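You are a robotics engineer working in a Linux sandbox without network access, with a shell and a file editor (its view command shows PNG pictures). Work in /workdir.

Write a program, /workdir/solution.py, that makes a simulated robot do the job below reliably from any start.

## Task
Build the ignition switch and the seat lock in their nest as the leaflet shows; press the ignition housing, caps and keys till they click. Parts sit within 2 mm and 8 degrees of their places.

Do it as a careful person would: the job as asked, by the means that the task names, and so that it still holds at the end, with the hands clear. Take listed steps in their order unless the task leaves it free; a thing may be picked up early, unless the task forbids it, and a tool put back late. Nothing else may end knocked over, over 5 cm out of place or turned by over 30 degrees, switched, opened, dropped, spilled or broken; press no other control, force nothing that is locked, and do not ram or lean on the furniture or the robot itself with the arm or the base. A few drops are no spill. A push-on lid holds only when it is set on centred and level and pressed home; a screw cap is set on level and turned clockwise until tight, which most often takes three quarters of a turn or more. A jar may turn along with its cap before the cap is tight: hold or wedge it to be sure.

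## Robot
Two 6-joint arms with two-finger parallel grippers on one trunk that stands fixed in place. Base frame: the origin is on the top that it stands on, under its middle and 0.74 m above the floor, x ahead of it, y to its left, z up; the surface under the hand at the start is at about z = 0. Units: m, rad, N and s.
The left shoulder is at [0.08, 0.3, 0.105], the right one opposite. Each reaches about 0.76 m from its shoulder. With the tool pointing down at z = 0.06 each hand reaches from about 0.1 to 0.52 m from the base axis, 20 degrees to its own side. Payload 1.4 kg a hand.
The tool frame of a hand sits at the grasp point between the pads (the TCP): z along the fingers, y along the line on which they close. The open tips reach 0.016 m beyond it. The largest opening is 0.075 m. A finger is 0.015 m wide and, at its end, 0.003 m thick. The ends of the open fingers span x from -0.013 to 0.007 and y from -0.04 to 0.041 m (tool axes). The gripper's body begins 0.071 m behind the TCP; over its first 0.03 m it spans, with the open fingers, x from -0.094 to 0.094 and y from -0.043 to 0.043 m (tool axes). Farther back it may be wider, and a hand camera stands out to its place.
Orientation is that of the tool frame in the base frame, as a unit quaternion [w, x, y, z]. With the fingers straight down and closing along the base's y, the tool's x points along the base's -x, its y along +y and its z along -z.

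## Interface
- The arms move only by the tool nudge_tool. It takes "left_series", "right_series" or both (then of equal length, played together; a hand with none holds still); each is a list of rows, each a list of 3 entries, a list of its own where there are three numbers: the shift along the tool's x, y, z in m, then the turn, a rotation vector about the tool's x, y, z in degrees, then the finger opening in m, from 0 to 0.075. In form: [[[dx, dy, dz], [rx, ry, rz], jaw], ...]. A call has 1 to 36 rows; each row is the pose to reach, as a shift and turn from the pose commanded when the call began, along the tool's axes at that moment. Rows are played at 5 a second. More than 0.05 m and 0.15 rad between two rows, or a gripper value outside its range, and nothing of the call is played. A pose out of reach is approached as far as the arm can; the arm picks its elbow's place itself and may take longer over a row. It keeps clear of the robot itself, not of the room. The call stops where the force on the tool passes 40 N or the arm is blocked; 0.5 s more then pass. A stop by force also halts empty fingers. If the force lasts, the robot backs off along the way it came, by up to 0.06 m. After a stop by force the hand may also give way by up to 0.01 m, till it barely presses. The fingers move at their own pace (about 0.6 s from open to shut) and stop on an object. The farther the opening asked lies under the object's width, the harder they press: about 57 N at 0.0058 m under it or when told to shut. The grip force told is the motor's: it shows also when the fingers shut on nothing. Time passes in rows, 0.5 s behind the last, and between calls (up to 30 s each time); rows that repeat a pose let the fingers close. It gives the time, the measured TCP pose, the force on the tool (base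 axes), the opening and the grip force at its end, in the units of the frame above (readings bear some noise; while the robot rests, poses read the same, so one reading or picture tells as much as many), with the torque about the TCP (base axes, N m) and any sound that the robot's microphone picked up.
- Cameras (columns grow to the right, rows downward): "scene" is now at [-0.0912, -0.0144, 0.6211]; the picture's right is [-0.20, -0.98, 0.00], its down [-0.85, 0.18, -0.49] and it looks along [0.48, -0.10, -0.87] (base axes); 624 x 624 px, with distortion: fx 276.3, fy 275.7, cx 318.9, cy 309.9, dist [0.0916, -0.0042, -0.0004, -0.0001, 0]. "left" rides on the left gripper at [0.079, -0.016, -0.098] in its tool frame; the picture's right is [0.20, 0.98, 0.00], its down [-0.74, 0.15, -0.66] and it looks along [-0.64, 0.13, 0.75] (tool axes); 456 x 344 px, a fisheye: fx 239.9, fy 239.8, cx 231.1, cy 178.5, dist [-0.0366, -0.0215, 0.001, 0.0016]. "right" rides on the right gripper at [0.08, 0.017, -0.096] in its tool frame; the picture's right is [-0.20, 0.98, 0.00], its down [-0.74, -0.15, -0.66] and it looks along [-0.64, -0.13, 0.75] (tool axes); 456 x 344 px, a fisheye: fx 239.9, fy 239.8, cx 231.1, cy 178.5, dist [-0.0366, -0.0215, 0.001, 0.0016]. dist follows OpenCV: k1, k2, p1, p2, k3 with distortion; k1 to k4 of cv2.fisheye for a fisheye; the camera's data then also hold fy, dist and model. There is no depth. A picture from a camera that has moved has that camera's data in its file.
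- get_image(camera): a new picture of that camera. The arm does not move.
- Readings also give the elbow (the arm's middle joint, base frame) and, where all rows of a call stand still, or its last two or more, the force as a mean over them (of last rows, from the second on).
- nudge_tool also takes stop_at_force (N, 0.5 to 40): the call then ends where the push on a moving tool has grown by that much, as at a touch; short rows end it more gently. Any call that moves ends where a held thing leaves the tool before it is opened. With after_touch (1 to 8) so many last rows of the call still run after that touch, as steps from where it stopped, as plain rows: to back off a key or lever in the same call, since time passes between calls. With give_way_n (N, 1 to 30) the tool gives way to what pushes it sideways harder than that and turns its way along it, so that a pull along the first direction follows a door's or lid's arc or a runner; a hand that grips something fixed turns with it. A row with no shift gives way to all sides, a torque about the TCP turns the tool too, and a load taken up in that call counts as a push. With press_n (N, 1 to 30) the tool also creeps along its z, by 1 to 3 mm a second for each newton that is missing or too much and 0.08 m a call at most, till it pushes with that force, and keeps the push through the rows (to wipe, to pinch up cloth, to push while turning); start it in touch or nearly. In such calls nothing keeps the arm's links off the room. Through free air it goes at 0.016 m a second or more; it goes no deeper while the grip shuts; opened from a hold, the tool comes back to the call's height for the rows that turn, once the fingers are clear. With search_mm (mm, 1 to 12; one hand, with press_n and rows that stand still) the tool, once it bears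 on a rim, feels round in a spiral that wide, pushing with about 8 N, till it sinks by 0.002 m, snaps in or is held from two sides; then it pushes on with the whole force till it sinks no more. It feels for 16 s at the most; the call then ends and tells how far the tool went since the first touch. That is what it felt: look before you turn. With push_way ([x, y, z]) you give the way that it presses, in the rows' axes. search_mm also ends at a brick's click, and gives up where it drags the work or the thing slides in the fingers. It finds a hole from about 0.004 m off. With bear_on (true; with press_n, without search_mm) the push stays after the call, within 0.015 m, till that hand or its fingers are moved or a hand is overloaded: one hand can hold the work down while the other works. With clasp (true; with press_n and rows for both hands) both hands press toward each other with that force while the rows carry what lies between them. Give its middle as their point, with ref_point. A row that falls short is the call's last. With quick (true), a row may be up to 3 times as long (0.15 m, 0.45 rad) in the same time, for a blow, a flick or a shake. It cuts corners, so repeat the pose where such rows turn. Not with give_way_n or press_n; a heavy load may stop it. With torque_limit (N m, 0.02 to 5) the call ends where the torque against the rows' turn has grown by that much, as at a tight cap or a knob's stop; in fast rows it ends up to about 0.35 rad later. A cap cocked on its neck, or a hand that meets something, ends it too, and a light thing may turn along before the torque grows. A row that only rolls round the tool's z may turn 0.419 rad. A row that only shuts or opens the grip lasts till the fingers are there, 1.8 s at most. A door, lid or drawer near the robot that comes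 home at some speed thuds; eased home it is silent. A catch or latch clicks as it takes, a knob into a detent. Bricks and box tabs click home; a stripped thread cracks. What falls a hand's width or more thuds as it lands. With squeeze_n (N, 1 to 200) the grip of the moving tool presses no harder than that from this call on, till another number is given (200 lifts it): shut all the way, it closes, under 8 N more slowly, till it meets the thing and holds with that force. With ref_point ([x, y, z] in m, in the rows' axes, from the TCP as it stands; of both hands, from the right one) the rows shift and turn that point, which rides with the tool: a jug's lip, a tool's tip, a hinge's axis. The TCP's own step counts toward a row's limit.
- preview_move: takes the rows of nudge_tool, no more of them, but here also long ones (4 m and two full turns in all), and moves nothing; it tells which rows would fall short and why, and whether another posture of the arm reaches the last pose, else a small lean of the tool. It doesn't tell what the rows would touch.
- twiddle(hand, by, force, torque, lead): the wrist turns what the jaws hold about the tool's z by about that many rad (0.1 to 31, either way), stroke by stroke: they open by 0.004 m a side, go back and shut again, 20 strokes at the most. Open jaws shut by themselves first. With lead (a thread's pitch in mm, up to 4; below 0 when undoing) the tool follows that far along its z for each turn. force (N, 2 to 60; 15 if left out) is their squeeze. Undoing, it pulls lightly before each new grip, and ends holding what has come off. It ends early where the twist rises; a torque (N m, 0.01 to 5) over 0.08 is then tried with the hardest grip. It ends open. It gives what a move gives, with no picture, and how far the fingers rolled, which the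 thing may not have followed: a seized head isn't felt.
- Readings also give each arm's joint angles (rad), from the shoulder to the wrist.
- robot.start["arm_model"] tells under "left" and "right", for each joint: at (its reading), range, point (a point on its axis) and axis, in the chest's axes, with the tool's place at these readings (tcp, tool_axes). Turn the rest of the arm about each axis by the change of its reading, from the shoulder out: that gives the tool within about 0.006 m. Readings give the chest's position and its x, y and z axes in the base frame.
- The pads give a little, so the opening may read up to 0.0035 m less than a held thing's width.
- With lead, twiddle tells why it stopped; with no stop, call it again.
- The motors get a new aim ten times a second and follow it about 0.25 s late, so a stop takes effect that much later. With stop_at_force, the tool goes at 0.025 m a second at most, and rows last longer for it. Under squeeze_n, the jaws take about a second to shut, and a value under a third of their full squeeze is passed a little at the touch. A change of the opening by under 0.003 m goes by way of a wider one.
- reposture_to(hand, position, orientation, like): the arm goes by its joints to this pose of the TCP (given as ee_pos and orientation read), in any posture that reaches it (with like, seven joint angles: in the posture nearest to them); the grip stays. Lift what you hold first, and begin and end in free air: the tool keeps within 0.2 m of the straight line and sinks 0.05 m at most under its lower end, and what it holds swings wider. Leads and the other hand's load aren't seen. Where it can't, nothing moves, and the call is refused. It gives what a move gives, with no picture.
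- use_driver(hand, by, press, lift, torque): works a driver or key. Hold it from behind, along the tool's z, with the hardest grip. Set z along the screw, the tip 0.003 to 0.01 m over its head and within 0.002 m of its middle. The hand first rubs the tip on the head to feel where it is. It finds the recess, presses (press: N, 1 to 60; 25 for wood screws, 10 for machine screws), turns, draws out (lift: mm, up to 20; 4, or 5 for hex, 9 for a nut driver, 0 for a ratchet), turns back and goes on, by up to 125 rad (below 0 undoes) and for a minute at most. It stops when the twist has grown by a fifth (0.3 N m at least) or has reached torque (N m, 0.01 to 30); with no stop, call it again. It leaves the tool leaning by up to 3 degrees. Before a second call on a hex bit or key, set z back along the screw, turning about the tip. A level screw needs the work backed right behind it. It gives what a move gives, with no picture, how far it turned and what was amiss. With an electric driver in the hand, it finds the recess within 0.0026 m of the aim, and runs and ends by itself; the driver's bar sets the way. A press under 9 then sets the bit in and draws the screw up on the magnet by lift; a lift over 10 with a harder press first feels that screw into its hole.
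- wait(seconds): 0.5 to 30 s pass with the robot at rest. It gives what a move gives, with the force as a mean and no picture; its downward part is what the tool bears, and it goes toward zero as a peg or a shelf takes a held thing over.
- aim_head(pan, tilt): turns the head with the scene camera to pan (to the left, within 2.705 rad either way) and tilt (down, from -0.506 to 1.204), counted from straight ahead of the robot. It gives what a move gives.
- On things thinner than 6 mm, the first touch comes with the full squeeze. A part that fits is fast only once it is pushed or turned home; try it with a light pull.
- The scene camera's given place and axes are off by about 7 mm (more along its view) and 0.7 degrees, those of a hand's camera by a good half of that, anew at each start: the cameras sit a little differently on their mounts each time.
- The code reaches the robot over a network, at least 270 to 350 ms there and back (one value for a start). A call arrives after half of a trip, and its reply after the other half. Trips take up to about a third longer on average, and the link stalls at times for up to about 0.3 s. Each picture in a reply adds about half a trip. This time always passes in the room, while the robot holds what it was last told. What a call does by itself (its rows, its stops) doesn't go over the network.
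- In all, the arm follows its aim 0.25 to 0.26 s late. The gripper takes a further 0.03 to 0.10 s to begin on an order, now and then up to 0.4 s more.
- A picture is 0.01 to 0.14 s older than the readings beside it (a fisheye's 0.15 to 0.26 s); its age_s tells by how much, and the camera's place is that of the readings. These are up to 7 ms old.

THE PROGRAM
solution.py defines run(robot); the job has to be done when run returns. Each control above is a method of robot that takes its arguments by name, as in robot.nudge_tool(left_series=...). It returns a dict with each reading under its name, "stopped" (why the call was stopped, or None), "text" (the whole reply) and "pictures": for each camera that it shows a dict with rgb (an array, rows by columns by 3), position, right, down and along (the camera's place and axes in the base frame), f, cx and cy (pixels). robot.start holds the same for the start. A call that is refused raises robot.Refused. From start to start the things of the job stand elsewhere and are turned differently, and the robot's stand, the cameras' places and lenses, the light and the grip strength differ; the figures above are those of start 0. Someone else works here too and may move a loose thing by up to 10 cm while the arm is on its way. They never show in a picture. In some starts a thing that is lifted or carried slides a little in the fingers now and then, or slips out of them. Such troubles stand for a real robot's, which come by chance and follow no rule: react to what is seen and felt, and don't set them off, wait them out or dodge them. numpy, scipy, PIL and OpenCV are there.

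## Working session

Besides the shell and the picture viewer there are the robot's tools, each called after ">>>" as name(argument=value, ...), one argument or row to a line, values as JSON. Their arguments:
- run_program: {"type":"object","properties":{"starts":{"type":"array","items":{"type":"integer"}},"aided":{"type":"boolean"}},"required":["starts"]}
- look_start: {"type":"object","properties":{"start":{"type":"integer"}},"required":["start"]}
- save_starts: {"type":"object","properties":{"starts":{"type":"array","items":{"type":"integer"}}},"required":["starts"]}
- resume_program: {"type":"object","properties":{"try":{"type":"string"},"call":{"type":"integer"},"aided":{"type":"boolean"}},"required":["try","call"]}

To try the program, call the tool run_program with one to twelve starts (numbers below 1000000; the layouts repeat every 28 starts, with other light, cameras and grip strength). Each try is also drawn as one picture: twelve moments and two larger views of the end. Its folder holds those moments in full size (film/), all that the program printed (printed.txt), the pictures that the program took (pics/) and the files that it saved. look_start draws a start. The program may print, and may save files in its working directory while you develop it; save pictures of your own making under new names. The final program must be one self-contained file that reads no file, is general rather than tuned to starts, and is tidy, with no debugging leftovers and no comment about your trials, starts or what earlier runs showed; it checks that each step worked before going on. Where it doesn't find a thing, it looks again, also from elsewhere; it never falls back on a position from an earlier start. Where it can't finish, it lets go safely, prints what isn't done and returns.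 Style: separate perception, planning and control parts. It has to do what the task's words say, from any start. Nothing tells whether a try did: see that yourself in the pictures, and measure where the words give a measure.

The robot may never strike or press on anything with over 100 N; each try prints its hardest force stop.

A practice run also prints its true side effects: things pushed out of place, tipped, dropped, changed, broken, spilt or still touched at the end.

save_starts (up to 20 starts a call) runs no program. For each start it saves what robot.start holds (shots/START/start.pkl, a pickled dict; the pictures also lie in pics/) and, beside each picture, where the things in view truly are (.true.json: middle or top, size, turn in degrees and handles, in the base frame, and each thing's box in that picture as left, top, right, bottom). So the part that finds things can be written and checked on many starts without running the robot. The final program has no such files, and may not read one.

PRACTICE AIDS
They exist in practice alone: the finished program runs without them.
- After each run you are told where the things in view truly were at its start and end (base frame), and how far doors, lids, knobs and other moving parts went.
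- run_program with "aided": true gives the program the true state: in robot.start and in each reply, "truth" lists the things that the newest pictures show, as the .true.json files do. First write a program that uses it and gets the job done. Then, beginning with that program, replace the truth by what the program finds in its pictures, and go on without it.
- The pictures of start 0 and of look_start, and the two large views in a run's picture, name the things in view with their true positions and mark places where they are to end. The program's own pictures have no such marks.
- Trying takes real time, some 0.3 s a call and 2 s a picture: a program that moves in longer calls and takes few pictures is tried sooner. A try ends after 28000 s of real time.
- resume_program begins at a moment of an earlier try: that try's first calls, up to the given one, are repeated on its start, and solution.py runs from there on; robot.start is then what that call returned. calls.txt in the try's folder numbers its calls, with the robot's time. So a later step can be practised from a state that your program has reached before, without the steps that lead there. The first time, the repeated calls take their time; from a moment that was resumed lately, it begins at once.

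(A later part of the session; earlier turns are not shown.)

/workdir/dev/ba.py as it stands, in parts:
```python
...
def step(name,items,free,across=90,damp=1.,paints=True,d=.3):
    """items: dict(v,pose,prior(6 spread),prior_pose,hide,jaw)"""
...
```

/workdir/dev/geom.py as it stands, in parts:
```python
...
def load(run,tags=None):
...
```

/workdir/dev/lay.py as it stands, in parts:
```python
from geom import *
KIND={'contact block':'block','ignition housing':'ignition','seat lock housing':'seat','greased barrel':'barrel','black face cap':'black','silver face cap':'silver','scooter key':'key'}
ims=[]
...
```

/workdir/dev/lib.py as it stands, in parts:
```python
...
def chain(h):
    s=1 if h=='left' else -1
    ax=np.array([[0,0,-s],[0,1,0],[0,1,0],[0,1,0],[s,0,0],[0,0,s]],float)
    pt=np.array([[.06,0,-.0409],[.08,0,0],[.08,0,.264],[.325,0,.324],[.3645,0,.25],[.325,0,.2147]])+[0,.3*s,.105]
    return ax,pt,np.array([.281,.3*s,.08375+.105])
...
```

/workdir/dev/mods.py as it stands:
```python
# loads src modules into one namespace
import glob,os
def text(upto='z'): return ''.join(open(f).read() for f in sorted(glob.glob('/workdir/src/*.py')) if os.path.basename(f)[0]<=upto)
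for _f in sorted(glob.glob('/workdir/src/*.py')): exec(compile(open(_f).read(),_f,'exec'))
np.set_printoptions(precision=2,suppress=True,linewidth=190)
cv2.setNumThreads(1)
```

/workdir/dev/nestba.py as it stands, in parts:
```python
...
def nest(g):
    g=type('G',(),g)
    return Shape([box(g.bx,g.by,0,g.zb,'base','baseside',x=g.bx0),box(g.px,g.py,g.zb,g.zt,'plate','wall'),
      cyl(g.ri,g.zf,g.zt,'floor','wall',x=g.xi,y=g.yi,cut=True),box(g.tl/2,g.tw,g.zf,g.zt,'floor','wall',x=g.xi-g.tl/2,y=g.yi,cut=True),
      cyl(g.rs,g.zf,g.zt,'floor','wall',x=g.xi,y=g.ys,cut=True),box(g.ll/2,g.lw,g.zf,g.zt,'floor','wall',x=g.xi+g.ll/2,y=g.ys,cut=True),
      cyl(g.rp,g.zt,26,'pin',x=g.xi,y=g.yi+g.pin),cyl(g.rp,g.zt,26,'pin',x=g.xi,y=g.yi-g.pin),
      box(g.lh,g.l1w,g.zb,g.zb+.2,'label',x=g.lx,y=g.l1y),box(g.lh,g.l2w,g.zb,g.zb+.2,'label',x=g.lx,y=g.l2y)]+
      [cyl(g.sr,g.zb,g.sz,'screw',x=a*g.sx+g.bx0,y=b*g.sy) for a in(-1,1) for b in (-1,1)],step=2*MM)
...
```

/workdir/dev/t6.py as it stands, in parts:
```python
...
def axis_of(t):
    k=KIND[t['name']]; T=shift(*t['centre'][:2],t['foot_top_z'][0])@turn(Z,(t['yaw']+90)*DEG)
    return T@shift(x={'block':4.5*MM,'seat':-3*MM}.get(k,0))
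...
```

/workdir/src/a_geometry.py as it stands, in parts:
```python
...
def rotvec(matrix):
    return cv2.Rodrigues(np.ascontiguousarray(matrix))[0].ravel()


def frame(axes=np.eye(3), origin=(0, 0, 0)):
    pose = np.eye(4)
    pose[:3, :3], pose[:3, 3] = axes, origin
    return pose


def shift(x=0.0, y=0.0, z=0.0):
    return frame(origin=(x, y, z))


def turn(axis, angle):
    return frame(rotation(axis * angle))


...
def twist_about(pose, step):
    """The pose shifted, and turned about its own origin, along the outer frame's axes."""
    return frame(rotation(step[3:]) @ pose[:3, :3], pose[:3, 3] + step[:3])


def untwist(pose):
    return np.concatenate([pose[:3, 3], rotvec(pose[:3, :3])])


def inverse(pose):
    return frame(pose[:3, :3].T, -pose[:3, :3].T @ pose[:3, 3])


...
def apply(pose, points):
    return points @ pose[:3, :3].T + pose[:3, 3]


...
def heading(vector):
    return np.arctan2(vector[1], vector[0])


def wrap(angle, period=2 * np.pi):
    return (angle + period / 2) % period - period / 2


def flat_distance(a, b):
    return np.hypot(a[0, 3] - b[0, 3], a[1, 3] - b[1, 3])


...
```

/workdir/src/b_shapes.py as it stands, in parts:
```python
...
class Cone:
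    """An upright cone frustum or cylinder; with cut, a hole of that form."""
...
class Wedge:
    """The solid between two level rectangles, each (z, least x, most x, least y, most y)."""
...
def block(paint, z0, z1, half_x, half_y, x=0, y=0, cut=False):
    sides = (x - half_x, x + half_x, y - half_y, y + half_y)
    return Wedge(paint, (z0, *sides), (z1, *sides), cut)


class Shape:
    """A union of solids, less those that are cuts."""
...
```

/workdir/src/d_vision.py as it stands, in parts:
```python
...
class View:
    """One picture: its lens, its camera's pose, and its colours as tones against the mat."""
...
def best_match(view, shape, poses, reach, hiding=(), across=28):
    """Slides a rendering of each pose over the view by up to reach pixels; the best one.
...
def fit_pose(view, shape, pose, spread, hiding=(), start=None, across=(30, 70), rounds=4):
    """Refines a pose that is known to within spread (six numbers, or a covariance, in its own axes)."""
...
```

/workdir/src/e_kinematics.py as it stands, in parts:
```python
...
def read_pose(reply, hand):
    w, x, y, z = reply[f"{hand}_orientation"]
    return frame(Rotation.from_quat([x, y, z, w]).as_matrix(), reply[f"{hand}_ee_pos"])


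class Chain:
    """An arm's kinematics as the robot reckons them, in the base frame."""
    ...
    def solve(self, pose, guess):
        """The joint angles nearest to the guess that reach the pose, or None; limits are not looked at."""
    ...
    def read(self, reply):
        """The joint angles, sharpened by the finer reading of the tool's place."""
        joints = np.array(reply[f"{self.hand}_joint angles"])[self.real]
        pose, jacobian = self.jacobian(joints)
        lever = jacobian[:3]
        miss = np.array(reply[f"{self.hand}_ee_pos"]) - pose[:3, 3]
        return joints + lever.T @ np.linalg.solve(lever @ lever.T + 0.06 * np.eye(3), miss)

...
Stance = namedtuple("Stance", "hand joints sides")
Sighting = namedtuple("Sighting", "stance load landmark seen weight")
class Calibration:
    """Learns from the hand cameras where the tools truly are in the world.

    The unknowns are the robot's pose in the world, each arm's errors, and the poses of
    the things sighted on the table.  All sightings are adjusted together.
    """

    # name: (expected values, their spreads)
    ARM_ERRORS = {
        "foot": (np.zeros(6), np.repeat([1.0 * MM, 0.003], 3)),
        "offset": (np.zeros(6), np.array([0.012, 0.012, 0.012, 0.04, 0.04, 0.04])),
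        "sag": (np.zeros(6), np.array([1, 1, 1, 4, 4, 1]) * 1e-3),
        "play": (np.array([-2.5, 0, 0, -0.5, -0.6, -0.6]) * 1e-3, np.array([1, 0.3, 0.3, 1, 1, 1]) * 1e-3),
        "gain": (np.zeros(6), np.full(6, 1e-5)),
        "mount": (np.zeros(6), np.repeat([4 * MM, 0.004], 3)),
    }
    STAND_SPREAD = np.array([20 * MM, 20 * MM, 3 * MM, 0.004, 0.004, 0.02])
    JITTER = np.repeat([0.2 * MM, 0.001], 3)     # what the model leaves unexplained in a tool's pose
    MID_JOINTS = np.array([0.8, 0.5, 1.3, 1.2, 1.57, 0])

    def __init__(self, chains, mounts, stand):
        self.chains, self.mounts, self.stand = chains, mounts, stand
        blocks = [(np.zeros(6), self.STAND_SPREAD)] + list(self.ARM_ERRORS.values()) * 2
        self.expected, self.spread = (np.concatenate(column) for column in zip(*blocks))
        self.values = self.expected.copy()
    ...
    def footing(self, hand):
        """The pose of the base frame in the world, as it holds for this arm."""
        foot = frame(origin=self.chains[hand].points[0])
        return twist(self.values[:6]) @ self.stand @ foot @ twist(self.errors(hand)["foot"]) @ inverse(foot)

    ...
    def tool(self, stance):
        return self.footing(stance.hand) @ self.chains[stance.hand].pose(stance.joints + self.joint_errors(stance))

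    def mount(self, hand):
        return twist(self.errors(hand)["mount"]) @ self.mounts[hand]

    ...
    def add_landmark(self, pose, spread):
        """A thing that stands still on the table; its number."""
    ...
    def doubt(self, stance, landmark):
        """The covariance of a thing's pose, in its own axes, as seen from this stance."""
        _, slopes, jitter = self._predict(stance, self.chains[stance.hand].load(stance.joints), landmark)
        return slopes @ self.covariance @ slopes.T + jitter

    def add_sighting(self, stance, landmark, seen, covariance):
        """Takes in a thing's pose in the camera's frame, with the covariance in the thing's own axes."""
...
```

View /tmp/a.png

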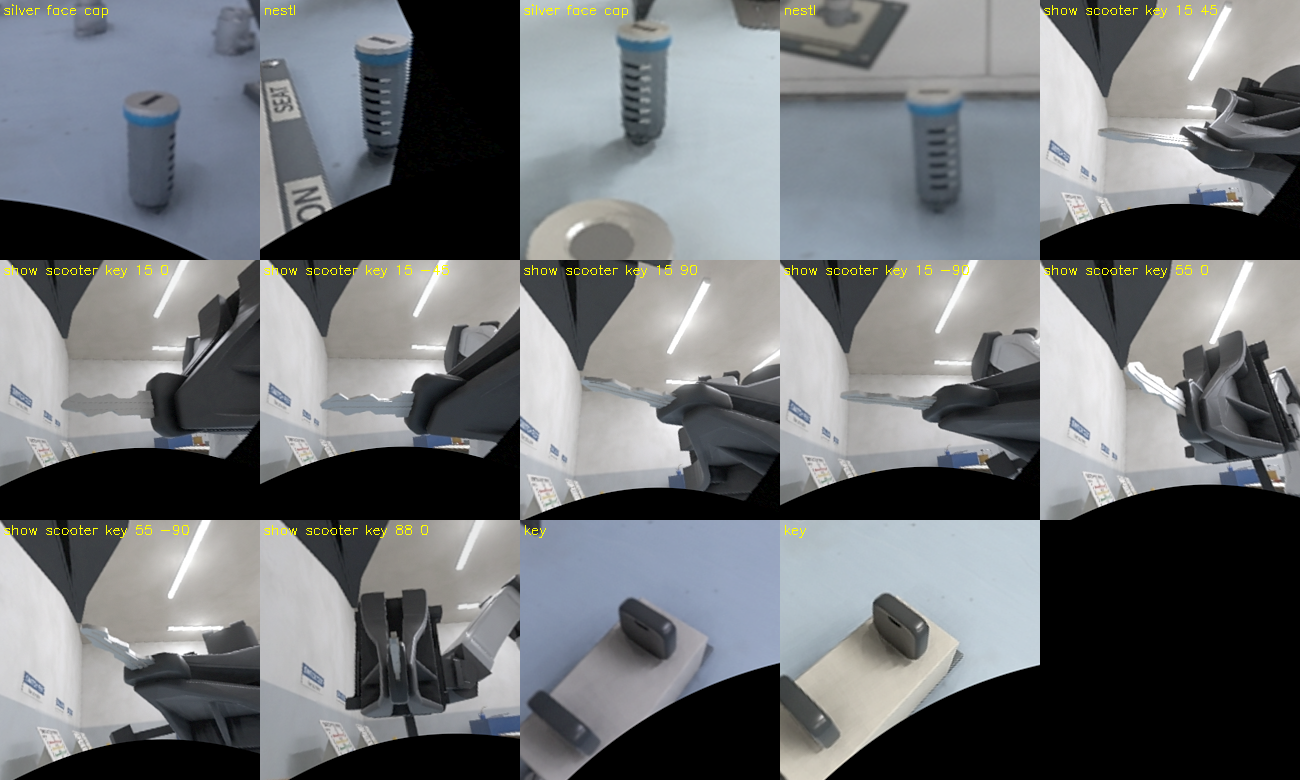

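```bash
cd /workdir; cat > src/c_models.py <<'EOF'

BLACK = Paint((-0.21, 0.0), (-0.23, 0.0))
HOLLOW = Paint((-0.24, -0.04), (-0.27, -0.05))
FINGER = Paint((-0.38, 0.0), (-0.41, 0.07))
SLATE = Paint((-0.23, 0.0), (-0.15, 0.09))
CREAM = Paint((0.03, 0.34), (0.41, 0.83))
POCKET = Paint((0.0, 0.3), (-0.13, 0.12))
LABEL = Paint((0.13, 0.44), (0.14, 0.51))
SLOT = Paint((-0.04, 0.22), (0.01, 0.29))
STEEL = Paint((0.0, 0.1), (0.2, 0.35))
ZINC = Paint((-0.06, 0.04), (0.09, 0.2))
CHROME = Paint((-0.06, 0.0), (0.06, 0.29))
GREASED = Paint((-0.18, 0.0), (-0.04, 0.34))
BLUE = Paint((-0.14, -0.39), (-0.1, -0.3))


def finger_shape(opening):
    """Both fingers in the tool's frame."""
    # z, the back and the front along x, the inner and the outer face along y
    sections = [(-66, -50, 7.4, 3.1, 24), (-47.3, -47.2, 7.4, 3.1, 21.9), (-7, -23.7, 7, 0.3, 6.4), (16, -4.7, 7, 0, 3)]
    solids = []
    for side in (1, -1):
        levels = [(z, back, front, *sorted(side * (opening / MM / 2 + y) for y in faces))
                  for z, back, front, *faces in sections]
        solids += [Wedge(FINGER, a, b) for a, b in zip(levels, levels[1:])]
    return Shape(solids)


def nest_shape():
    return Shape([
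        block(SLATE, 0, 6.1, 42.2, 88.2), block(CREAM, 6.1, 12, 30, 70),
        block(LABEL, 6.1, 6.25, 4.9, 23.4, x=-36.1, y=32), block(LABEL, 6.1, 6.25, 4.9, 17.2, x=-36.1, y=-42),
        Cone(POCKET, 6.8, 12.01, 15.5, y=32, cut=True), block(POCKET, 6.8, 12.01, 12.3, 6.6, x=-12.3, y=32, cut=True),
        Cone(POCKET, 6.8, 12.01, 11.5, y=-42, cut=True), block(POCKET, 6.8, 12.01, 8.8, 4.6, x=8.8, y=-42, cut=True),
        Cone(STEEL, 12, 29.7, 2.3, y=10), Cone(STEEL, 12, 29.7, 2.3, y=54)])


def rack_solids(height):
    return [block(SLATE, 0, 3, 17.2, 53.1), block(CREAM, 3, height, 17.1, 38.2)]


def housing_solids(radius, shoulder, neck):
    return [Cone(ZINC, 0, shoulder, radius), Cone(ZINC, shoulder, 29, neck),
            Cone(HOLLOW, 7.5, 26.6, 6.7, cut=True), Cone(ZINC, 26.5, 29.01, 7.8, cut=True)]


def ear_solids(z0, z1, reach, radius, hole):
    return [block(ZINC, z0, z1 - 0.01, radius, reach)] + [
        solid for y in (-reach, reach)
        for solid in (Cone(ZINC, z0, z1, radius, y=y), Cone(HOLLOW, z0 + 0.1, z1 + 0.1, hole, y=y, cut=True))]


def cap_solids(paint, radius, height, hole):
    return [Cone(paint, 0, height, radius), Cone(HOLLOW, 0.1, height - 3, radius - 2.2, cut=True),
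            Cone(paint, height - 3.1, height, hole, cut=True),
            Cone(paint, height - 0.8, height + 0.01, hole, hole + 0.45, cut=True)]


def key_solids():
    bow = [(z, -half, half, -3, 3) for z, half in ((29.5, 8), (32.5, 11.8), (48, 11.8), (51, 8.5))]
    return [Wedge(BLACK, a, b) for a, b in zip(bow, bow[1:])] + [
        block(STEEL, 4, 29.5, 3.5, 1), Wedge(STEEL, (0, -0.8, 0.8, -1, 1), (4, -3.5, 3.5, -1, 1))]


# Each part stands on z = 0 round its own z axis, and is turned as it is to sit in the nest.
SHAPES = {
    "nest": nest_shape(),
    "key holder": Shape(rack_solids(33.2) + [block(POCKET, 6, 34, 4.3, 1.3, y=y, cut=True) for y in (-21, 21)]),
    "barrel stand": Shape(rack_solids(18.6) + [Cone(POCKET, 3, 19, 6.9, y=y, cut=True) for y in (-21, 21)]),
    "contact block": Shape([Cone(BLACK, 0, 14, 15), block(BLACK, 0, 14.05, 12, 6, x=-12),
                            Cone(CREAM, 14, 19, 10), block(SLOT, 15.5, 20, 2.2, 4.3, cut=True)]),
    "ignition housing": Shape(housing_solids(14.1, 21.5, 10.6) + ear_solids(0, 5.9, 22, 7.4, 3.3)),
    "seat housing": Shape(housing_solids(11.1, 22.8, 9.25) + ear_solids(9.4, 12.1, 15.4, 5.4, 2.6)
                          + [block(ZINC, 0, 12.5, 4.5, 4, x=12.5)]),
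    "barrel": Shape([block(GREASED, 0, 3, 1.5, 4), Cone(GREASED, 3, 29.3, 6.15), Cone(BLUE, 29.3, 32.4, 7.4),
                     Cone(GREASED, 32.4, 34, 7.3), block(HOLLOW, 28, 35, 4, 1.25, cut=True)]),
    "black cap": Shape(cap_solids(BLACK, 14, 16, 5.8)),
    "silver cap": Shape(cap_solids(CHROME, 12, 15, 5.3)),
    "key": Shape(key_solids()),
}
EOF
python - <<'EOF'
import pickle
L=pickle.load(open('/workdir/runs/007_start0/log.pkl','rb'))
seen=set()
for r in L:
    k=tuple(sorted(set(r)-{'tag','hand','cmd','state','truth'}))
    if k not in seen and 'clock' in r: seen.add(k); print(r.get('tag'),r['text'][:1500]); print('----')
import json
S=pickle.load(open('/workdir/shots/3/start.pkl','rb')); print({k:v for k,v in S['pictures']['left'].items() if k!='rgb'})
print(S['arm_model']['left'])
EOF
```

```text
None clock: 2.3
left_ee_pos: [0.3954, 0.2956, 0.1227]
left_orientation: [-0.006, 0.0, 1.0, -0.003]
left_force: [0.2, 1.3, -0.2]
left_mean force: [-0.1, 0.1, 0.13]
left_wrist_torque: [0.0, -0.01, 0.01]
left_opening: 0.0751
left_grasp_force: 0.0
left_joint angles: [0.009, 0.433, 0.0, 1.307, 1.414, 1.566, 0.01]
left_elbow: [0.1894, 0.297, 0.3467]
right_ee_pos: [0.3943, -0.2956, 0.1263]
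right_orientation: [-0.012, 0.0, 1.0, 0.004]
right_force: [-0.5, 0.5, 0.1]
right_mean force: [0.13, 0.04, 0.12]
right_wrist_torque: [0.01, 0.02, -0.03]
right_opening: 0.0
right_grasp_force: 44.0
right_joint angles: [0.009, 0.44, 0.0, 1.285, 1.44, 1.564, 0.007]
right_elbow: [0.1943, -0.2993, 0.3466]
right joints allow a turn about the tool's z of: [2.094, -2.094]
chest position: [-0.0001, 0.0, 0.1051]
chest axes: [[1.0, 0.0, 0.0], [0.0, 1.0, 0.0], [0.0, 0.0, 1.0]]
head pan, tilt: [-0.206, 1.052]
----
None clock: 4.9
left_ee_pos: [0.3954, 0.2958, 0.1227]
left_orientation: [-0.006, 0.0, 1.0, -0.003]
left_force: [-1.0, 0.0, -1.1]
left_mean force: [0.07, -0.13, -0.12]
left_wrist_torque: [-0.01, 0.01, 0.02]
left_opening: 0.0
left_grasp_force: 42.1
left_joint angles: [0.009, 0.433, 0.0, 1.307, 1.414, 1.566, 0.01]
left_elbow: [0.1894, 0.297, 0.3467]
right_ee_pos: [0.3943, -0.2956, 0.1263]
right_orientation: [-0.012, 0.0, 1.0, 0.004]
right_force: [-0.9, -0.4, -0.8]
right_mean force: [0.0, 0.17, 0.09]
right_wrist_torque: [0.0, -0.01, 0.0]
right_opening: 0.0
right_grasp_force: 43.8
right_joint angles: [0.009, 0.44, 0.0, 1.285, 1.44, 1.564, 0.007]
right_elbow: [0.1943, -0.2993, 0.3466]
left joints allow a turn about the tool's z of: [2.094, -2.094]
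chest position: [-0.0001, 0.0, 0.1051]
chest axes: [[1.0, 0.0, 0.0], [0.0, 1.0, 0.0], [0.0, 0.0, 1.0]]
head pan, tilt: [-0.206, 1.052]
----
None clock: 27.0
left_ee_pos: [0.3993, 0.298, 0.1598]
left_orientation: [0.339, -0.001, 0.941, -0.001]
left_force: [2.8, -0.2, 1.2]
left_wrist_torque: [-0.01, 0.07, 0.02]
left_opening: 0.0751
left_grasp_force: 0.0
left_joint angles: [0.005, -0.199, 0.0, 1.972, 0.677, 1.573, 0.007]
left_elbow: [0.0291, 0.3021, 0.3646]
right_ee_pos: [0.3943, -0.2953, 0.1263]
right_orientation: [-0.012, -0.001, 1.0, 0.004]
right_force: [0.4, -0.2, 0.0]
right_wrist_torque: [-0.01, -0.01, 0.02]
right_opening: 0.0748
right_grasp_force: 0.1
right_joint angles: [0.009, 0.44, 0.0, 1.285, 1.44, 1.564, 0.007]
right_elbow: [0.1943, -0.2993, 0.3466]
left joints allow a turn about the tool's z of: [2.094, -2.094]
chest position: [-0.0001, 0.0, 0.1051]
chest axes: [[1.0, 0.0, 0.0], [0.0, 1.0, 0.0], [0.0, 0.0, 1.0]]
head pan, tilt: [-0.206, 1.052]
----
None clock: 29.5
left_ee_pos: [0.5492, 0.1329, 0.2152]
left_orientation: [0.302, 0.09, 0.949, -0.026]
left_force: [-0.4, 0.9, 0.7]
left_wrist_torque: [0.0, -0.02, 0.0]
left_opening: 0.0751
left_grasp_force: 0.1
left_joint angles: [0.349, 0.838, 0.0, 0.309, 1.384, 1.669, 0.129]
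left_elbow: [0.2626, 0.2278, 0.2829]
left hand out of reach, approached as far as the arm can: row 8 (row 8: the arm can't take that pose from this posture; short by 0.026 m and 0.017 rad)
right_ee_pos: [0.3943, -0.2958, 0.1263]
right_orientation: [-0.012, 0.0, 1.0, 0.004]
right_force: [-1.0, -0.4, -0.8]
right_wrist_torque: [0.0, 0.01, 0.0]
right_opening: 0.0748
right_grasp_force: 0.1
right_joint angles: [0.007, 0.44, 0.0, 1.285, 1.44, 1.564, 0.007]
right_elbow: [0.1943, -0.2993, 0.3466]
left joints allow a turn about the tool's z of: [2.269, -1.92]
chest position: [-0.0001, 0.0, 0.1051]
chest axes: [[1.0, 0.0, 0.0], [0.0, 1.0, 0.0], [0.0, 0.0, 1.0]]
head pan, tilt: [-0.206, 1.052]
----
None clock: 49.1
left_ee_pos: [0.3995, 0.2956, 0.1591]
left_orientation: [0.337, -0.002, 0.941, 0.002]
left_force: [1.9, -0.2, 1.1]
left_wrist_torque: [0.01, 0.01, -0.02]
left_opening: 0.0751
left_grasp_force: 0.0
left_joint angles: [0.019, -0.194, 0.0, 1.97, 0.679, 1.588, 0.017]
left_elbow: [0.0286, 0.3025, 0.3661]
right_ee_pos: [0.3999, -0.2985, 0.1602]
right_orientation: [0.339, -0.001, 0.941, 0.001]
right_force: [1.6, 1.1, 1.1]
right_wrist_torque: [0.01, 0.04, -0.01]
right_opening: 0.0748
right_grasp_force: 0.2
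right_joint angles: [0.003, -0.197, 0.0, 1.97, 0.677, 1.569, 0.0]
right_elbow: [0.0287, -0.3007, 0.3652]
right joints allow a turn about the tool's z of: [2.094, -2.094]
chest position: [-0.0001, 0.0, 0.1051]
chest axes: [[1.0, 0.0, 0.0], [0.0, 1.0, 0.0], [0.0, 0.0, 1.0]]
head pan, tilt: [-0.206, 1.052]
----
None clock: 51.3
left_ee_pos: [0.3994, 0.2958, 0.159]
left_orientation: [0.336, -0.002, 0.942, 0.002]
left_force: [1.8, 0.1, 1.0]
left_wrist_torque: [-0.01, 0.02, -0.01]
left_opening: 0.0751
left_grasp_force: 0.0
left_joint angles: [0.017, -0.194, 0.0, 1.97, 0.679, 1.588, 0.017]
left_elbow: [0.0286, 0.3025, 0.3661]
right_ee_pos: [0.5618, -0.1966, 0.218]
right_orientation: [0.297, -0.093, 0.95, 0.028]
right_force: [-1.9, -0.6, -0.6]
right_wrist_torque: [0.0, -0.09, 0.0]
right_opening: 0.0748
right_grasp_force: 0.0
right_joint angles: [0.204, 0.829, 0.0, 0.309, 1.398, 1.578, 0.009]
right_elbow: [0.2697, -0.2565, 0.282]
right hand out of reach, approached as far as the arm can: row 7 (row 7: the arm can't take that pose from this posture; short by 0.006 m and 0.0 rad)
right joints allow a turn about the tool's z of: [0.349, -0.349]
chest position: [-0.0001, 0.0, 0.1051]
chest axes: [[1.0, 0.0, 0.0], [0.0, 1.0, 0.0], [0.0, 0.0, 1.0]]
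head pan, tilt: [-0.206, 1.052]
----
{'position': array([0.3192, 0.2786, 0.2111]), 'right': array([-0.2042,  0.9789, -0.0074]), 'down': array([0.7394, 0.1591, 0.6542]), 'along': array([ 0.6416,  0.1281, -0.7563]), 'f': 239.9, 'cx': 231.1, 'cy': 178.5, 'fy': 239.8, 'dist': array([-0.0366, -0.0215,  0.001 ,  0.0016]), 'model': 'fisheye', 'age_s': 0.224}
{'at': [0.00873, 0.43127, 0.0, 1.34408, 1.36781, 1.56312, 0.0096], 'range': [[-2.58309, 3.01942], [-1.53589, 2.05949], [0.0, 0.0], [0.03491, 3.05433], [-1.53589, 1.53589], [0.03491, 3.10669], [-2.05949, 2.05949]], 'point': [[0.06, 0.3, -0.0409], [0.08, 0.2998, 0.0], [0.08, 0.2998, 0.0], [0.1904, 0.2988, 0.2399], [0.4424, 0.2967, 0.2488], [0.4818, 0.2963, 0.1747], [0.4423, 0.2964, 0.1395]], 'axis': [[0.0, 0.0, -1.0], [0.0087, 1.0, 0.0], [0.0, 0.0, 0.0], [0.0087, 1.0, 0.0], [0.0087, 1.0, 0.0], [1.0, -0.0087, -0.0016], [0.0017, 0.0076, 1.0]], 'slides': [False, False, False, False, False, False, False], 'tcp': [0.398, 0.2954, 0.0086], 'tool_axes': [[-1.0, -0.001, 0.0017], [-0.001, 1.0, -0.0076], [-0.0017, -0.0076, -1.0]]}
```

```bash
cd /workdir/dev; cat > k4.py <<'EOF'
from geom import *
np.set_printoptions(precision=1)
for s in (2,3,5,8,10,14):
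    L=pickle.load(open(f'/workdir/runs/008_start{s}/log.pkl','rb'))
    for h in HANDS:
        ch=CH[h]; last=None; rows=[]
        for r in L:
            if 'clock' not in r or r.get('hand')!=h: continue
            q=ch.read(r); p,R=r['cmd'][h]; c=ch.solve(frame(R,p),q)
            if c is None: continue
            if last is not None and np.abs(c-q).max()<.04: rows.append((c-q,q-last,ch.load(q)))
            last=q
        E,D,W=map(np.array,zip(*rows)); out=[]
        for j in range(6):
            m=np.abs(D[:,j])>.02; A=np.c_[np.ones(m.sum()),np.sign(D[m,j])]; x=np.linalg.lstsq(A,E[m,j],rcond=None)[0]; res=E[m,j]-A@x
            out.append('%5.1f%+5.1f~%.1f'%(x[0]*1e3,x[1]*1e3,1.48*np.median(np.abs(res))*1e3))
        print(s,h[0],len(E),' | '.join(out))
EOF
OMP_NUM_THREADS=1 python k4.py
```

```text
2 l 52  -0.5 +5.4~2.2 |   2.6 +9.1~5.0 |  -2.9 +8.1~5.5 |  -0.4 +6.5~4.0 |  -1.3 +8.5~2.1 |  -1.4 +5.6~3.9
2 r 54  -1.0 +4.1~2.6 |   0.4 +8.3~3.7 |  -0.6 +7.5~7.3 |  -2.0 +6.2~3.4 |   0.8 +7.2~1.7 |  -0.9 +7.4~2.3
3 l 62  -0.2 +3.2~2.7 |  -3.7 +8.1~5.3 |  -1.9 +7.8~5.1 |   2.9 +7.2~4.9 |  -1.1 +6.7~2.2 |   0.2 +7.6~3.3
3 r 43   0.4 +3.5~2.2 |   3.8 +9.2~4.9 |  -4.1+10.4~5.6 |   0.9 +5.3~6.2 |  -0.4 +7.3~1.2 |   0.4 +6.0~2.8
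5 l 51   4.3 +5.1~2.3 |  -5.1 +7.5~11.2 |   0.0 +9.8~6.5 |   0.0 +8.0~6.4 |  -0.1 +6.8~2.5 |   1.5 +8.0~4.0
5 r 57  -0.6 +4.9~1.6 |  -1.2 +6.6~7.9 |  -4.0 +9.7~5.5 |   2.7 +5.7~3.3 |   1.0 +7.0~3.0 |   0.4 +6.5~2.2
8 l 64   0.0 +4.1~1.6 |   1.2+10.2~5.4 |  -2.0 +9.3~4.5 |   0.2 +5.0~5.9 |   1.0 +5.6~2.2 |  -0.5 +6.1~3.5
8 r 41  -0.1 +3.4~1.1 |  -1.6+10.5~6.6 |   0.1 +9.1~7.1 |  -0.5 +6.9~4.0 |   1.4 +5.9~1.8 |   1.0 +6.0~2.3
10 l 67  -0.1 +4.6~1.5 |   2.3 +9.0~5.9 |  -6.4 +9.3~5.7 |   2.5 +6.9~4.9 |   0.5 +5.3~2.5 |  -0.5 +7.2~3.2
10 r 45   0.7 +4.1~1.3 |  -0.5+12.7~2.3 |  -0.5 +8.6~6.3 |   0.6 +5.8~4.3 |   0.7 +7.3~2.9 |   0.5 +6.2~2.4
14 l 64   1.0 +5.8~2.7 |   0.4 +5.1~9.6 |  -1.0 +7.8~7.8 |  -0.6 +5.9~5.1 |   1.6 +6.0~2.7 |   0.4 +6.2~3.5
14 r 44   0.1 +4.1~2.9 |  -0.4 +8.0~8.3 |  -2.6 +7.7~11.4 |   1.1 +7.7~6.1 |  -0.9 +6.4~2.0 |   0.2 +7.6~2.8
```

```bash
cd /workdir; cat > src/g_control.py <<'EOF'


# ======================================================================== control

class Arm:
    """Moves one tool to poses in the world, making up for the friction in its joints."""

    BAND = np.array([4.5, 11, 11, 8, 7, 7.5]) * 1e-3    # how far a joint trails its aim
    PLAY = 0.003                                        # the turn that takes up a joint's play
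    ROW = (35 * MM, 0.12)                               # the longest step between two rows

    def __init__(self, rig, chain):
        self.rig, self.chain, self.hand = rig, chain, chain.hand
        self.stance = Stance(self.hand, chain.read(rig.reply), np.zeros(6))
        self.commanded = read_pose(rig.reply, self.hand)
        self.trim = np.zeros(6)
        self.jaw = min(self.opening, 75 * MM)

    @property
    def pose(self):
        return self.rig.calibration.tool(self.stance)

    @property
    def opening(self):
        return max(0.0, self.rig.reply[f"{self.hand}_opening"])

    @property
    def force(self):
        return np.array(self.rig.reply[f"{self.hand}_force"])

    def note(self, reply):
        joints = self.chain.read(reply)
        sides = np.clip(self.stance.sides + (joints - self.stance.joints) / self.PLAY, -1, 1)
        self.stance = Stance(self.hand, joints, sides)

    def joints_for(self, pose, near=None):
        joints = self.rig.calibration.joints_for(pose, self.stance if near is None else self.stance._replace(joints=near))
        if joints is None:
            raise Trouble(f"the {self.hand} arm cannot reach its aim")
        return joints

    def play(self, aims, jaw=None, **options):
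        """Sends the tool through poses of the base frame; the last reply."""
        self.jaw = self.jaw if jaw is None else jaw
        for first in range(0, len(aims), 36):
            batch = aims[first:first + 36]
            steps = [untwist(inverse(self.commanded) @ aim) for aim in batch]
            rows = [[list(step[:3]), list(step[3:] / DEG), self.jaw] for step in steps]
            reply = self.rig.call("nudge_tool", **{f"{self.hand}_series": rows}, **options)
            self.commanded = batch[-1]
            if reply["stopped"] or any("out of reach" in name for name in reply):
                self.commanded, self.trim = read_pose(reply, self.hand), np.zeros(6)
                break
        return reply

    def follow(self, path, jaw=None, **options):
        """Goes through rows of joint angles, each joint's aim running ahead by its friction."""
        aim = self.chain.solve(self.commanded, self.stance.joints)
        aim = (self.stance.joints if aim is None else aim) - self.trim
        last, sides, aims = self.stance.joints.copy(), self.stance.sides.copy(), []
        for joints in path:
            moving = np.abs(joints - last) > 0.0015
            aim = np.where(moving, joints + np.sign(joints - last) * self.BAND, aim)
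            sides = np.where(moving, np.clip(sides + (joints - last) / self.PLAY, -1, 1), sides)
            last = np.where(moving, joints, last)
            aims.append(self.chain.pose(np.clip(aim + self.trim, self.chain.low, self.chain.high)))
        reply = self.play(aims, jaw, **options)
        if not reply["stopped"]:
            self.stance = self.stance._replace(sides=sides)
        return reply

    def swing_path(self, goal, start=None):
        """Rows from the start to the goal, straight in the joints."""
        start = self.stance.joints if start is None else start
        poses = [self.chain.pose(joints) for joints in np.linspace(start, goal, 9)]
        steps = np.array([untwist(inverse(a) @ b) for a, b in zip(poses, poses[1:])])
        lengths = np.linalg.norm(steps.reshape(-1, 2, 3), axis=2).max(0) * 8
        return list(np.linspace(start, goal, int((lengths / self.ROW).max()) + 2)[1:])

    def line_path(self, pose, step):
        """Rows along the straight line to a pose."""
        start, path = self.pose, [self.stance.joints]
        way = np.concatenate([pose[:3, 3] - start[:3, 3], rotvec(pose[:3, :3] @ start[:3, :3].T)])
        count = int(max(np.linalg.norm(way[:3]) / step, np.linalg.norm(way[3:]) / self.ROW[1])) + 1
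        for share in np.arange(1, count + 1) / count:
            path.append(self.joints_for(twist_about(start, way * share), path[-1]))
        return path[1:]

    def swing(self, goal, jaw=None):
        return self.follow(self.swing_path(goal) + [goal], jaw)

    def line(self, pose, step=20 * MM, jaw=None, **options):
        path = self.line_path(pose, step)
        return self.follow(path + path[-1:], jaw, **options)

    def rise(self, height, step=20 * MM, **options):
        return self.line(shift(z=height) @ self.pose, step, **options)

    def settle(self, pose, point=np.zeros(3), tolerance=0.4 * MM, tries=5):
        """Comes down to a pose from just above it, until a point of the tool is where it should be."""
        for _ in range(tries):
            goal = self.joints_for(pose)
            back = self.joints_for(shift(z=8 * MM) @ pose, goal) - goal
            back[[0, 4, 5]] = 0
            back = np.where(back < 0, -1, 1) * np.maximum(np.abs(back), 0.008)
            reply = self.follow(self.swing_path(goal + back) + [goal + back * share for share in (1, 0.5, 0, 0)])
            if reply["stopped"]:
                break
            self.trim += np.clip(goal - self.stance.joints, -0.02, 0.02)
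            miss = apply(self.pose, point) - apply(pose, point)
            askew = np.linalg.norm(rotvec(self.pose[:3, :3].T @ pose[:3, :3]))
            print("   settle", (miss / MM).round(2), ((goal - self.stance.joints) * 1000).round(1), (self.trim * 1000).round(1))
            if np.linalg.norm(miss * (1, 1, 0.5)) < tolerance and askew < 20 * tolerance:
                break
        return reply

    def set_jaw(self, opening, **options):
        return self.play([self.commanded] * 2, opening, **options)


class Trouble(Exception):
    """A step did not go as it should."""


class Rig:
    """The robot: its latest readings, its arms and its cameras."""

    def __init__(self, robot):
        self.robot, self.reply = robot, robot.start
        chains = {hand: Chain(robot.start, hand) for hand in HANDS}
        mounts = {hand: inverse(read_pose(robot.start, hand)) @ View(robot.start["pictures"][hand]).pose for hand in HANDS}
        self.calibration = Calibration(chains, mounts, np.eye(4))
        self.arms = {hand: Arm(self, chains[hand]) for hand in HANDS}

    def call(self, name, **arguments):
        self.reply = getattr(self.robot, name)(**arguments)
        for arm in self.arms.values():
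            arm.note(self.reply)
        return self.reply

    def look(self, arm):
        view = View(self.robot.get_image(camera=arm.hand)["pictures"][arm.hand])
        view.stance, view.opening = arm.stance, arm.opening
        return self.place(view)

    def place(self, view):
        """Gives a hand camera's view the pose that the calibration now holds for it."""
        view.tool = self.calibration.tool(view.stance)
        view.pose = view.tool @ self.calibration.mount(view.stance.hand)
        view.fingers = [Body(finger_shape(view.opening), view.tool)]
        return view
EOF
cat > dev/rec.py <<'EOF'
# logging wrapper round the robot (dev only)
import pickle,time,builtins,numpy as np
class Rec:
    def __init__(s,robot):
        s.r=robot; s.start=robot.start; s.Refused=robot.Refused; s.log=[]; s.truth=robot.start.get('truth'); s.n=0; s.npic=0; s.f=open('log.pk','wb'); s.dump('start',{},robot.start)
    def dump(s,name,kw,r):
        pickle.dump((name,kw,dict(r)),s.f); s.f.flush()
    def __getattr__(s,name):
        f=getattr(s.r,name)
        def g(**kw):
            r=f(**kw); s.n+=1; s.dump(name,kw,r)
            if r.get('truth'): s.truth=r['truth']
            known=('stopped','text','clock','pictures','truth','chest','head pan','taken','_ee_pos','_orientation','_force','_wrist_torque','_opening','_joint angles','_elbow','_mean force','joints allow')
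            extra={k:v for k,v in r.items() if not any(w in k for w in known)}
            if r['stopped'] or extra: print('  [%d %.0fs]'%(s.n,r.get('clock',0)),r['stopped'] or '',extra or '')
            return r
        return g
def read(run):
    out=[]
    with open(f'/workdir/runs/{run}/log.pk','rb') as f:
        while True:
            try: out.append(pickle.load(f))
            except Exception: return out
EOF
cat > dev/x.py <<'EOF'
# experiment helpers
from mods import *
from rec import Rec
import pickle
KIND={'contact block':'contact block','ignition housing':'ignition housing','seat lock housing':'seat housing','greased barrel':'barrel','black face cap':'black cap','silver face cap':'silver cap','scooter key':'key'}
U=np.repeat([MM,DEG],3)
DOWN=turn(Y,np.pi)
def axis_of(t):
    k=KIND[t['name']]; T=shift(*t['centre'][:2],t['foot_top_z'][0])@turn(Z,(t['yaw']+90)*DEG)
    return T@shift(x={'contact block':4.5*MM,'seat housing':-3*MM}.get(k,0))
def down(p,az,lean=0,tip=0): return frame(origin=p)@turn(Z,az)@turn(Y,-lean)@turn(X,tip)@DOWN
GUESS=np.array([0,.5,1.3,1.2,1.57,0])
def reach(arm,pose,margin=.03):
    b=arm.rig.calibration.footing(arm.hand); foot=apply(b,arm.chain.points[0]); g=GUESS.copy(); r=heading(pose[:3,3]-foot); g[0]=-r*(1 if arm.hand=='left' else -1)
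    g[5]=wrap(heading(-pose[:3,0])-r)*(1 if arm.hand=='left' else -1)
    q=arm.rig.calibration.joints_for(pose,arm.stance._replace(joints=g))
    if q is None or (q<arm.chain.low+margin).any() or (q>arm.chain.high-margin).any() or q[2]<.36: return None
    return q
def radial(arm,p): return heading(p-apply(arm.rig.calibration.footing(arm.hand),arm.chain.points[0]))
def sight_fingers(rig,view):
    C=rig.calibration; h=view.stance.hand; m=C.mount(h); view.pose=m; keep=view.valid.copy(); view.valid[215:]=0
    sh=finger_shape(view.opening); first=not any(s.landmark is None and s.stance.hand==h for s in C.sightings)
    st=best_match(view,sh,[np.eye(4)],15,across=80).pose if first else None
    f=fit_pose(view,sh,np.eye(4),[.004]*3+[.005]*3,start=st,across=(60,130,260)); view.valid=keep
    cov=np.linalg.inv(f.information+np.diag(np.full(6,1e3)))*4+np.diag(np.square([.3*MM]*3+[.2*DEG]*3))
    print(' fingers like %.2f'%f.likeness,untwist(f.pose)/U,np.sqrt(np.diag(cov))/U)
    if f.likeness>.6: C.add_sighting(view.stance,None,inverse(m)@f.pose,cov)
    rig.place(view)
def sight_nest(rig,view,hide=(),shape=None):
    C=rig.calibration; sh=shape or SHAPES['nest']; d=C.doubt(view.stance,0); sd=np.sqrt(np.diag(d)); hide=view.fingers+list(hide); st=None
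    if sd[:3].max()>1.5*MM: st=best_match(view,sh,[turn(Z,a*DEG) for a in(-4,0,4)],45,hide,across=50).pose
    f=fit_pose(view,sh,np.eye(4),d*9+np.diag(np.square([1*MM]*3+[.01]*3)),hide,start=st,across=(40,80,160) if st is not None else (80,160))
    cov=np.linalg.inv(f.information+np.diag(np.full(6,1e2)))*4+np.diag(np.square([.05*MM]*3+[.03*DEG]*3))
    print(' nest like %.2f'%f.likeness,untwist(f.pose)/U,'doubt',sd/U,'sd',np.sqrt(np.diag(cov))/U)
    if f.likeness>.6: C.add_sighting(view.stance,0,inverse(view.pose)@f.pose,cov)
    rig.place(view)
def travel(arm,pose,jaw=None,top=.11):
    q=reach(arm,pose); p=arm.pose
    if flat_distance(p,pose)>.03:
        if p[2,3]<top-.01: arm.rise(top-p[2,3],30*MM)
        hi=pose.copy(); hi[2,3]=max(top,pose[2,3]); qh=reach(arm,hi,0)
        if qh is not None and pose[2,3]<top-.01: return arm.follow(arm.swing_path(qh)+arm.swing_path(q,qh)+[q],jaw)
    return arm.swing(q,jaw)
def park(arm):
    s=1 if arm.hand=='left' else -1; travel(arm,arm.rig.calibration.stand@down([.2,.36*s,.12],20*DEG*s))
def calibrate(rig,arm):
    c=np.array([0,0,0.]); r=radial(arm,c)
    for i,(az,z,lean,tip,jaw) in enumerate([(0,.11,8,0,.075),(40,.085,0,5,.045),(-40,.085,0,-5,.02),(0,.07,-5,0,.075),(0,.09,20,0,.06)]):
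        for back in np.arange(0,.15,.01):
            p=down(np.array([0,0,z])+(.02-back)*np.array([np.cos(r),np.sin(r),0]),r+az*DEG,lean*DEG,tip*DEG)
            if reach(arm,p) is not None: break
        travel(arm,p,jaw); v=rig.look(arm)
        if i<3: sight_fingers(rig,v)
        sight_nest(rig,v)
def setup(robot):
    robot=Rec(robot); rig=Rig(robot); T=robot.truth
    key=max([t['centre'] for t in T if t['name']=='scooter key'],key=lambda c:c[1]); C=rig.calibration; C.stand=inverse(shift(key[0]-.035,key[1]+.229,0)); C.add_landmark(np.eye(4),[1e-6]*6)
    parts=[(KIND[t['name']],C.stand@axis_of(t)) for t in T if t['name'] in KIND]
    return robot,rig,parts
def save_state(rig,f,**k):
    C=rig.calibration; pickle.dump(dict(C={a:b for a,b in C.__dict__.items() if a not in('chains','sightings')},S=[(tuple(s.stance),)+tuple(s)[1:] for s in C.sightings],
        arms={h:(tuple(a.stance),a.commanded,a.trim,a.jaw) for h,a in rig.arms.items()},start={k:v for k,v in rig.robot.start.items()},n=rig.robot.n,**k),open(f,'wb')); print('STATE',f,'call',rig.robot.n)
def load_state(robot,f):
    D=pickle.load(open(f,'rb')); now=robot.start; robot=Rec(robot); robot.start=D['start']; rig=Rig(robot); C=rig.calibration; C.__dict__.update(D['C'])
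    C.sightings=[Sighting(Stance(*s[0]),*s[1:]) for s in D['S']]
    if 'clock' in now: rig.reply=now
    for h,(st,c,t,j) in D['arms'].items(): a=rig.arms[h]; a.stance=Stance(*st); a.commanded=c; a.trim=t; a.jaw=j
    robot.n=D['n']; return robot,rig,D
EOF
python - <<'EOF'
import re
p='/workdir/src/e_kinematics.py'; s=open(p).read()
s=s.replace('''"foot": (np.zeros(6), np.repeat([1.0 * MM, 0.003], 3)),''','''"foot": (np.zeros(6), np.repeat([3 * MM, 0.009], 3)),''')
s=s.replace('''"sag": (np.zeros(6), np.array([1, 1, 1, 4, 4, 1]) * 1e-3),''','''"sag": (np.array([0, 0, 0, 7, 7, 0]) * 1e-3, np.array([1, 1, 1, 4, 4, 1]) * 1e-3),''')
s=s.replace('''np.array([-2.5, 0, 0, -0.5, -0.6, -0.6]) * 1e-3''','''np.array([-2.3, -0.2, 0, -0.35, -1, -0.7]) * 1e-3''')
s=s.replace('''"gain": (np.zeros(6), np.full(6, 1e-5)),''','''"gain": (np.zeros(6), np.full(6, 0.006)),''')
s=s.replace('''[20 * MM, 20 * MM, 3 * MM, 0.004, 0.004, 0.02]''','''[20 * MM, 20 * MM, 6 * MM, 0.006, 0.006, 0.02]''')
open(p,'w').write(s)
EOF
cat > solution.py <<'EOF'
import sys; sys.path.insert(0,'/workdir/dev')
from x import *
def run(robot):
    robot,rig,parts=setup(robot); rng=np.random.default_rng(1)
    L,R=rig.arms['left'],rig.arms['right']
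    park(L); calibrate(rig,R); save_state(rig,'s0.pkl',parts=parts)
    print(robot.preview_move(right_series=[[[0,0,.01],[0,0,0],.05]])['text'])
    for i in range(8):
        p=down([rng.uniform(-.01,.01),rng.uniform(-.05,.04),rng.uniform(.07,.08)],radial(R,np.zeros(3))+rng.uniform(-.8,.8))
        if reach(R,p) is None: continue
        print('target',i); travel(R,p); print('  plain',untwist(inverse(p)@R.pose)/U); R.settle(p,tolerance=.01*MM,tries=5)
        p=shift(z=-.006)@p; R.line(p,3*MM); print('  down6',untwist(inverse(p)@R.pose)/U)
        p=shift(z=-.006)@p; R.line(p,3*MM); print('  down12',untwist(inverse(p)@R.pose)/U)
        if i%3==0: sight_nest(rig,rig.look(R))
EOF
```

```text
(no output)
```

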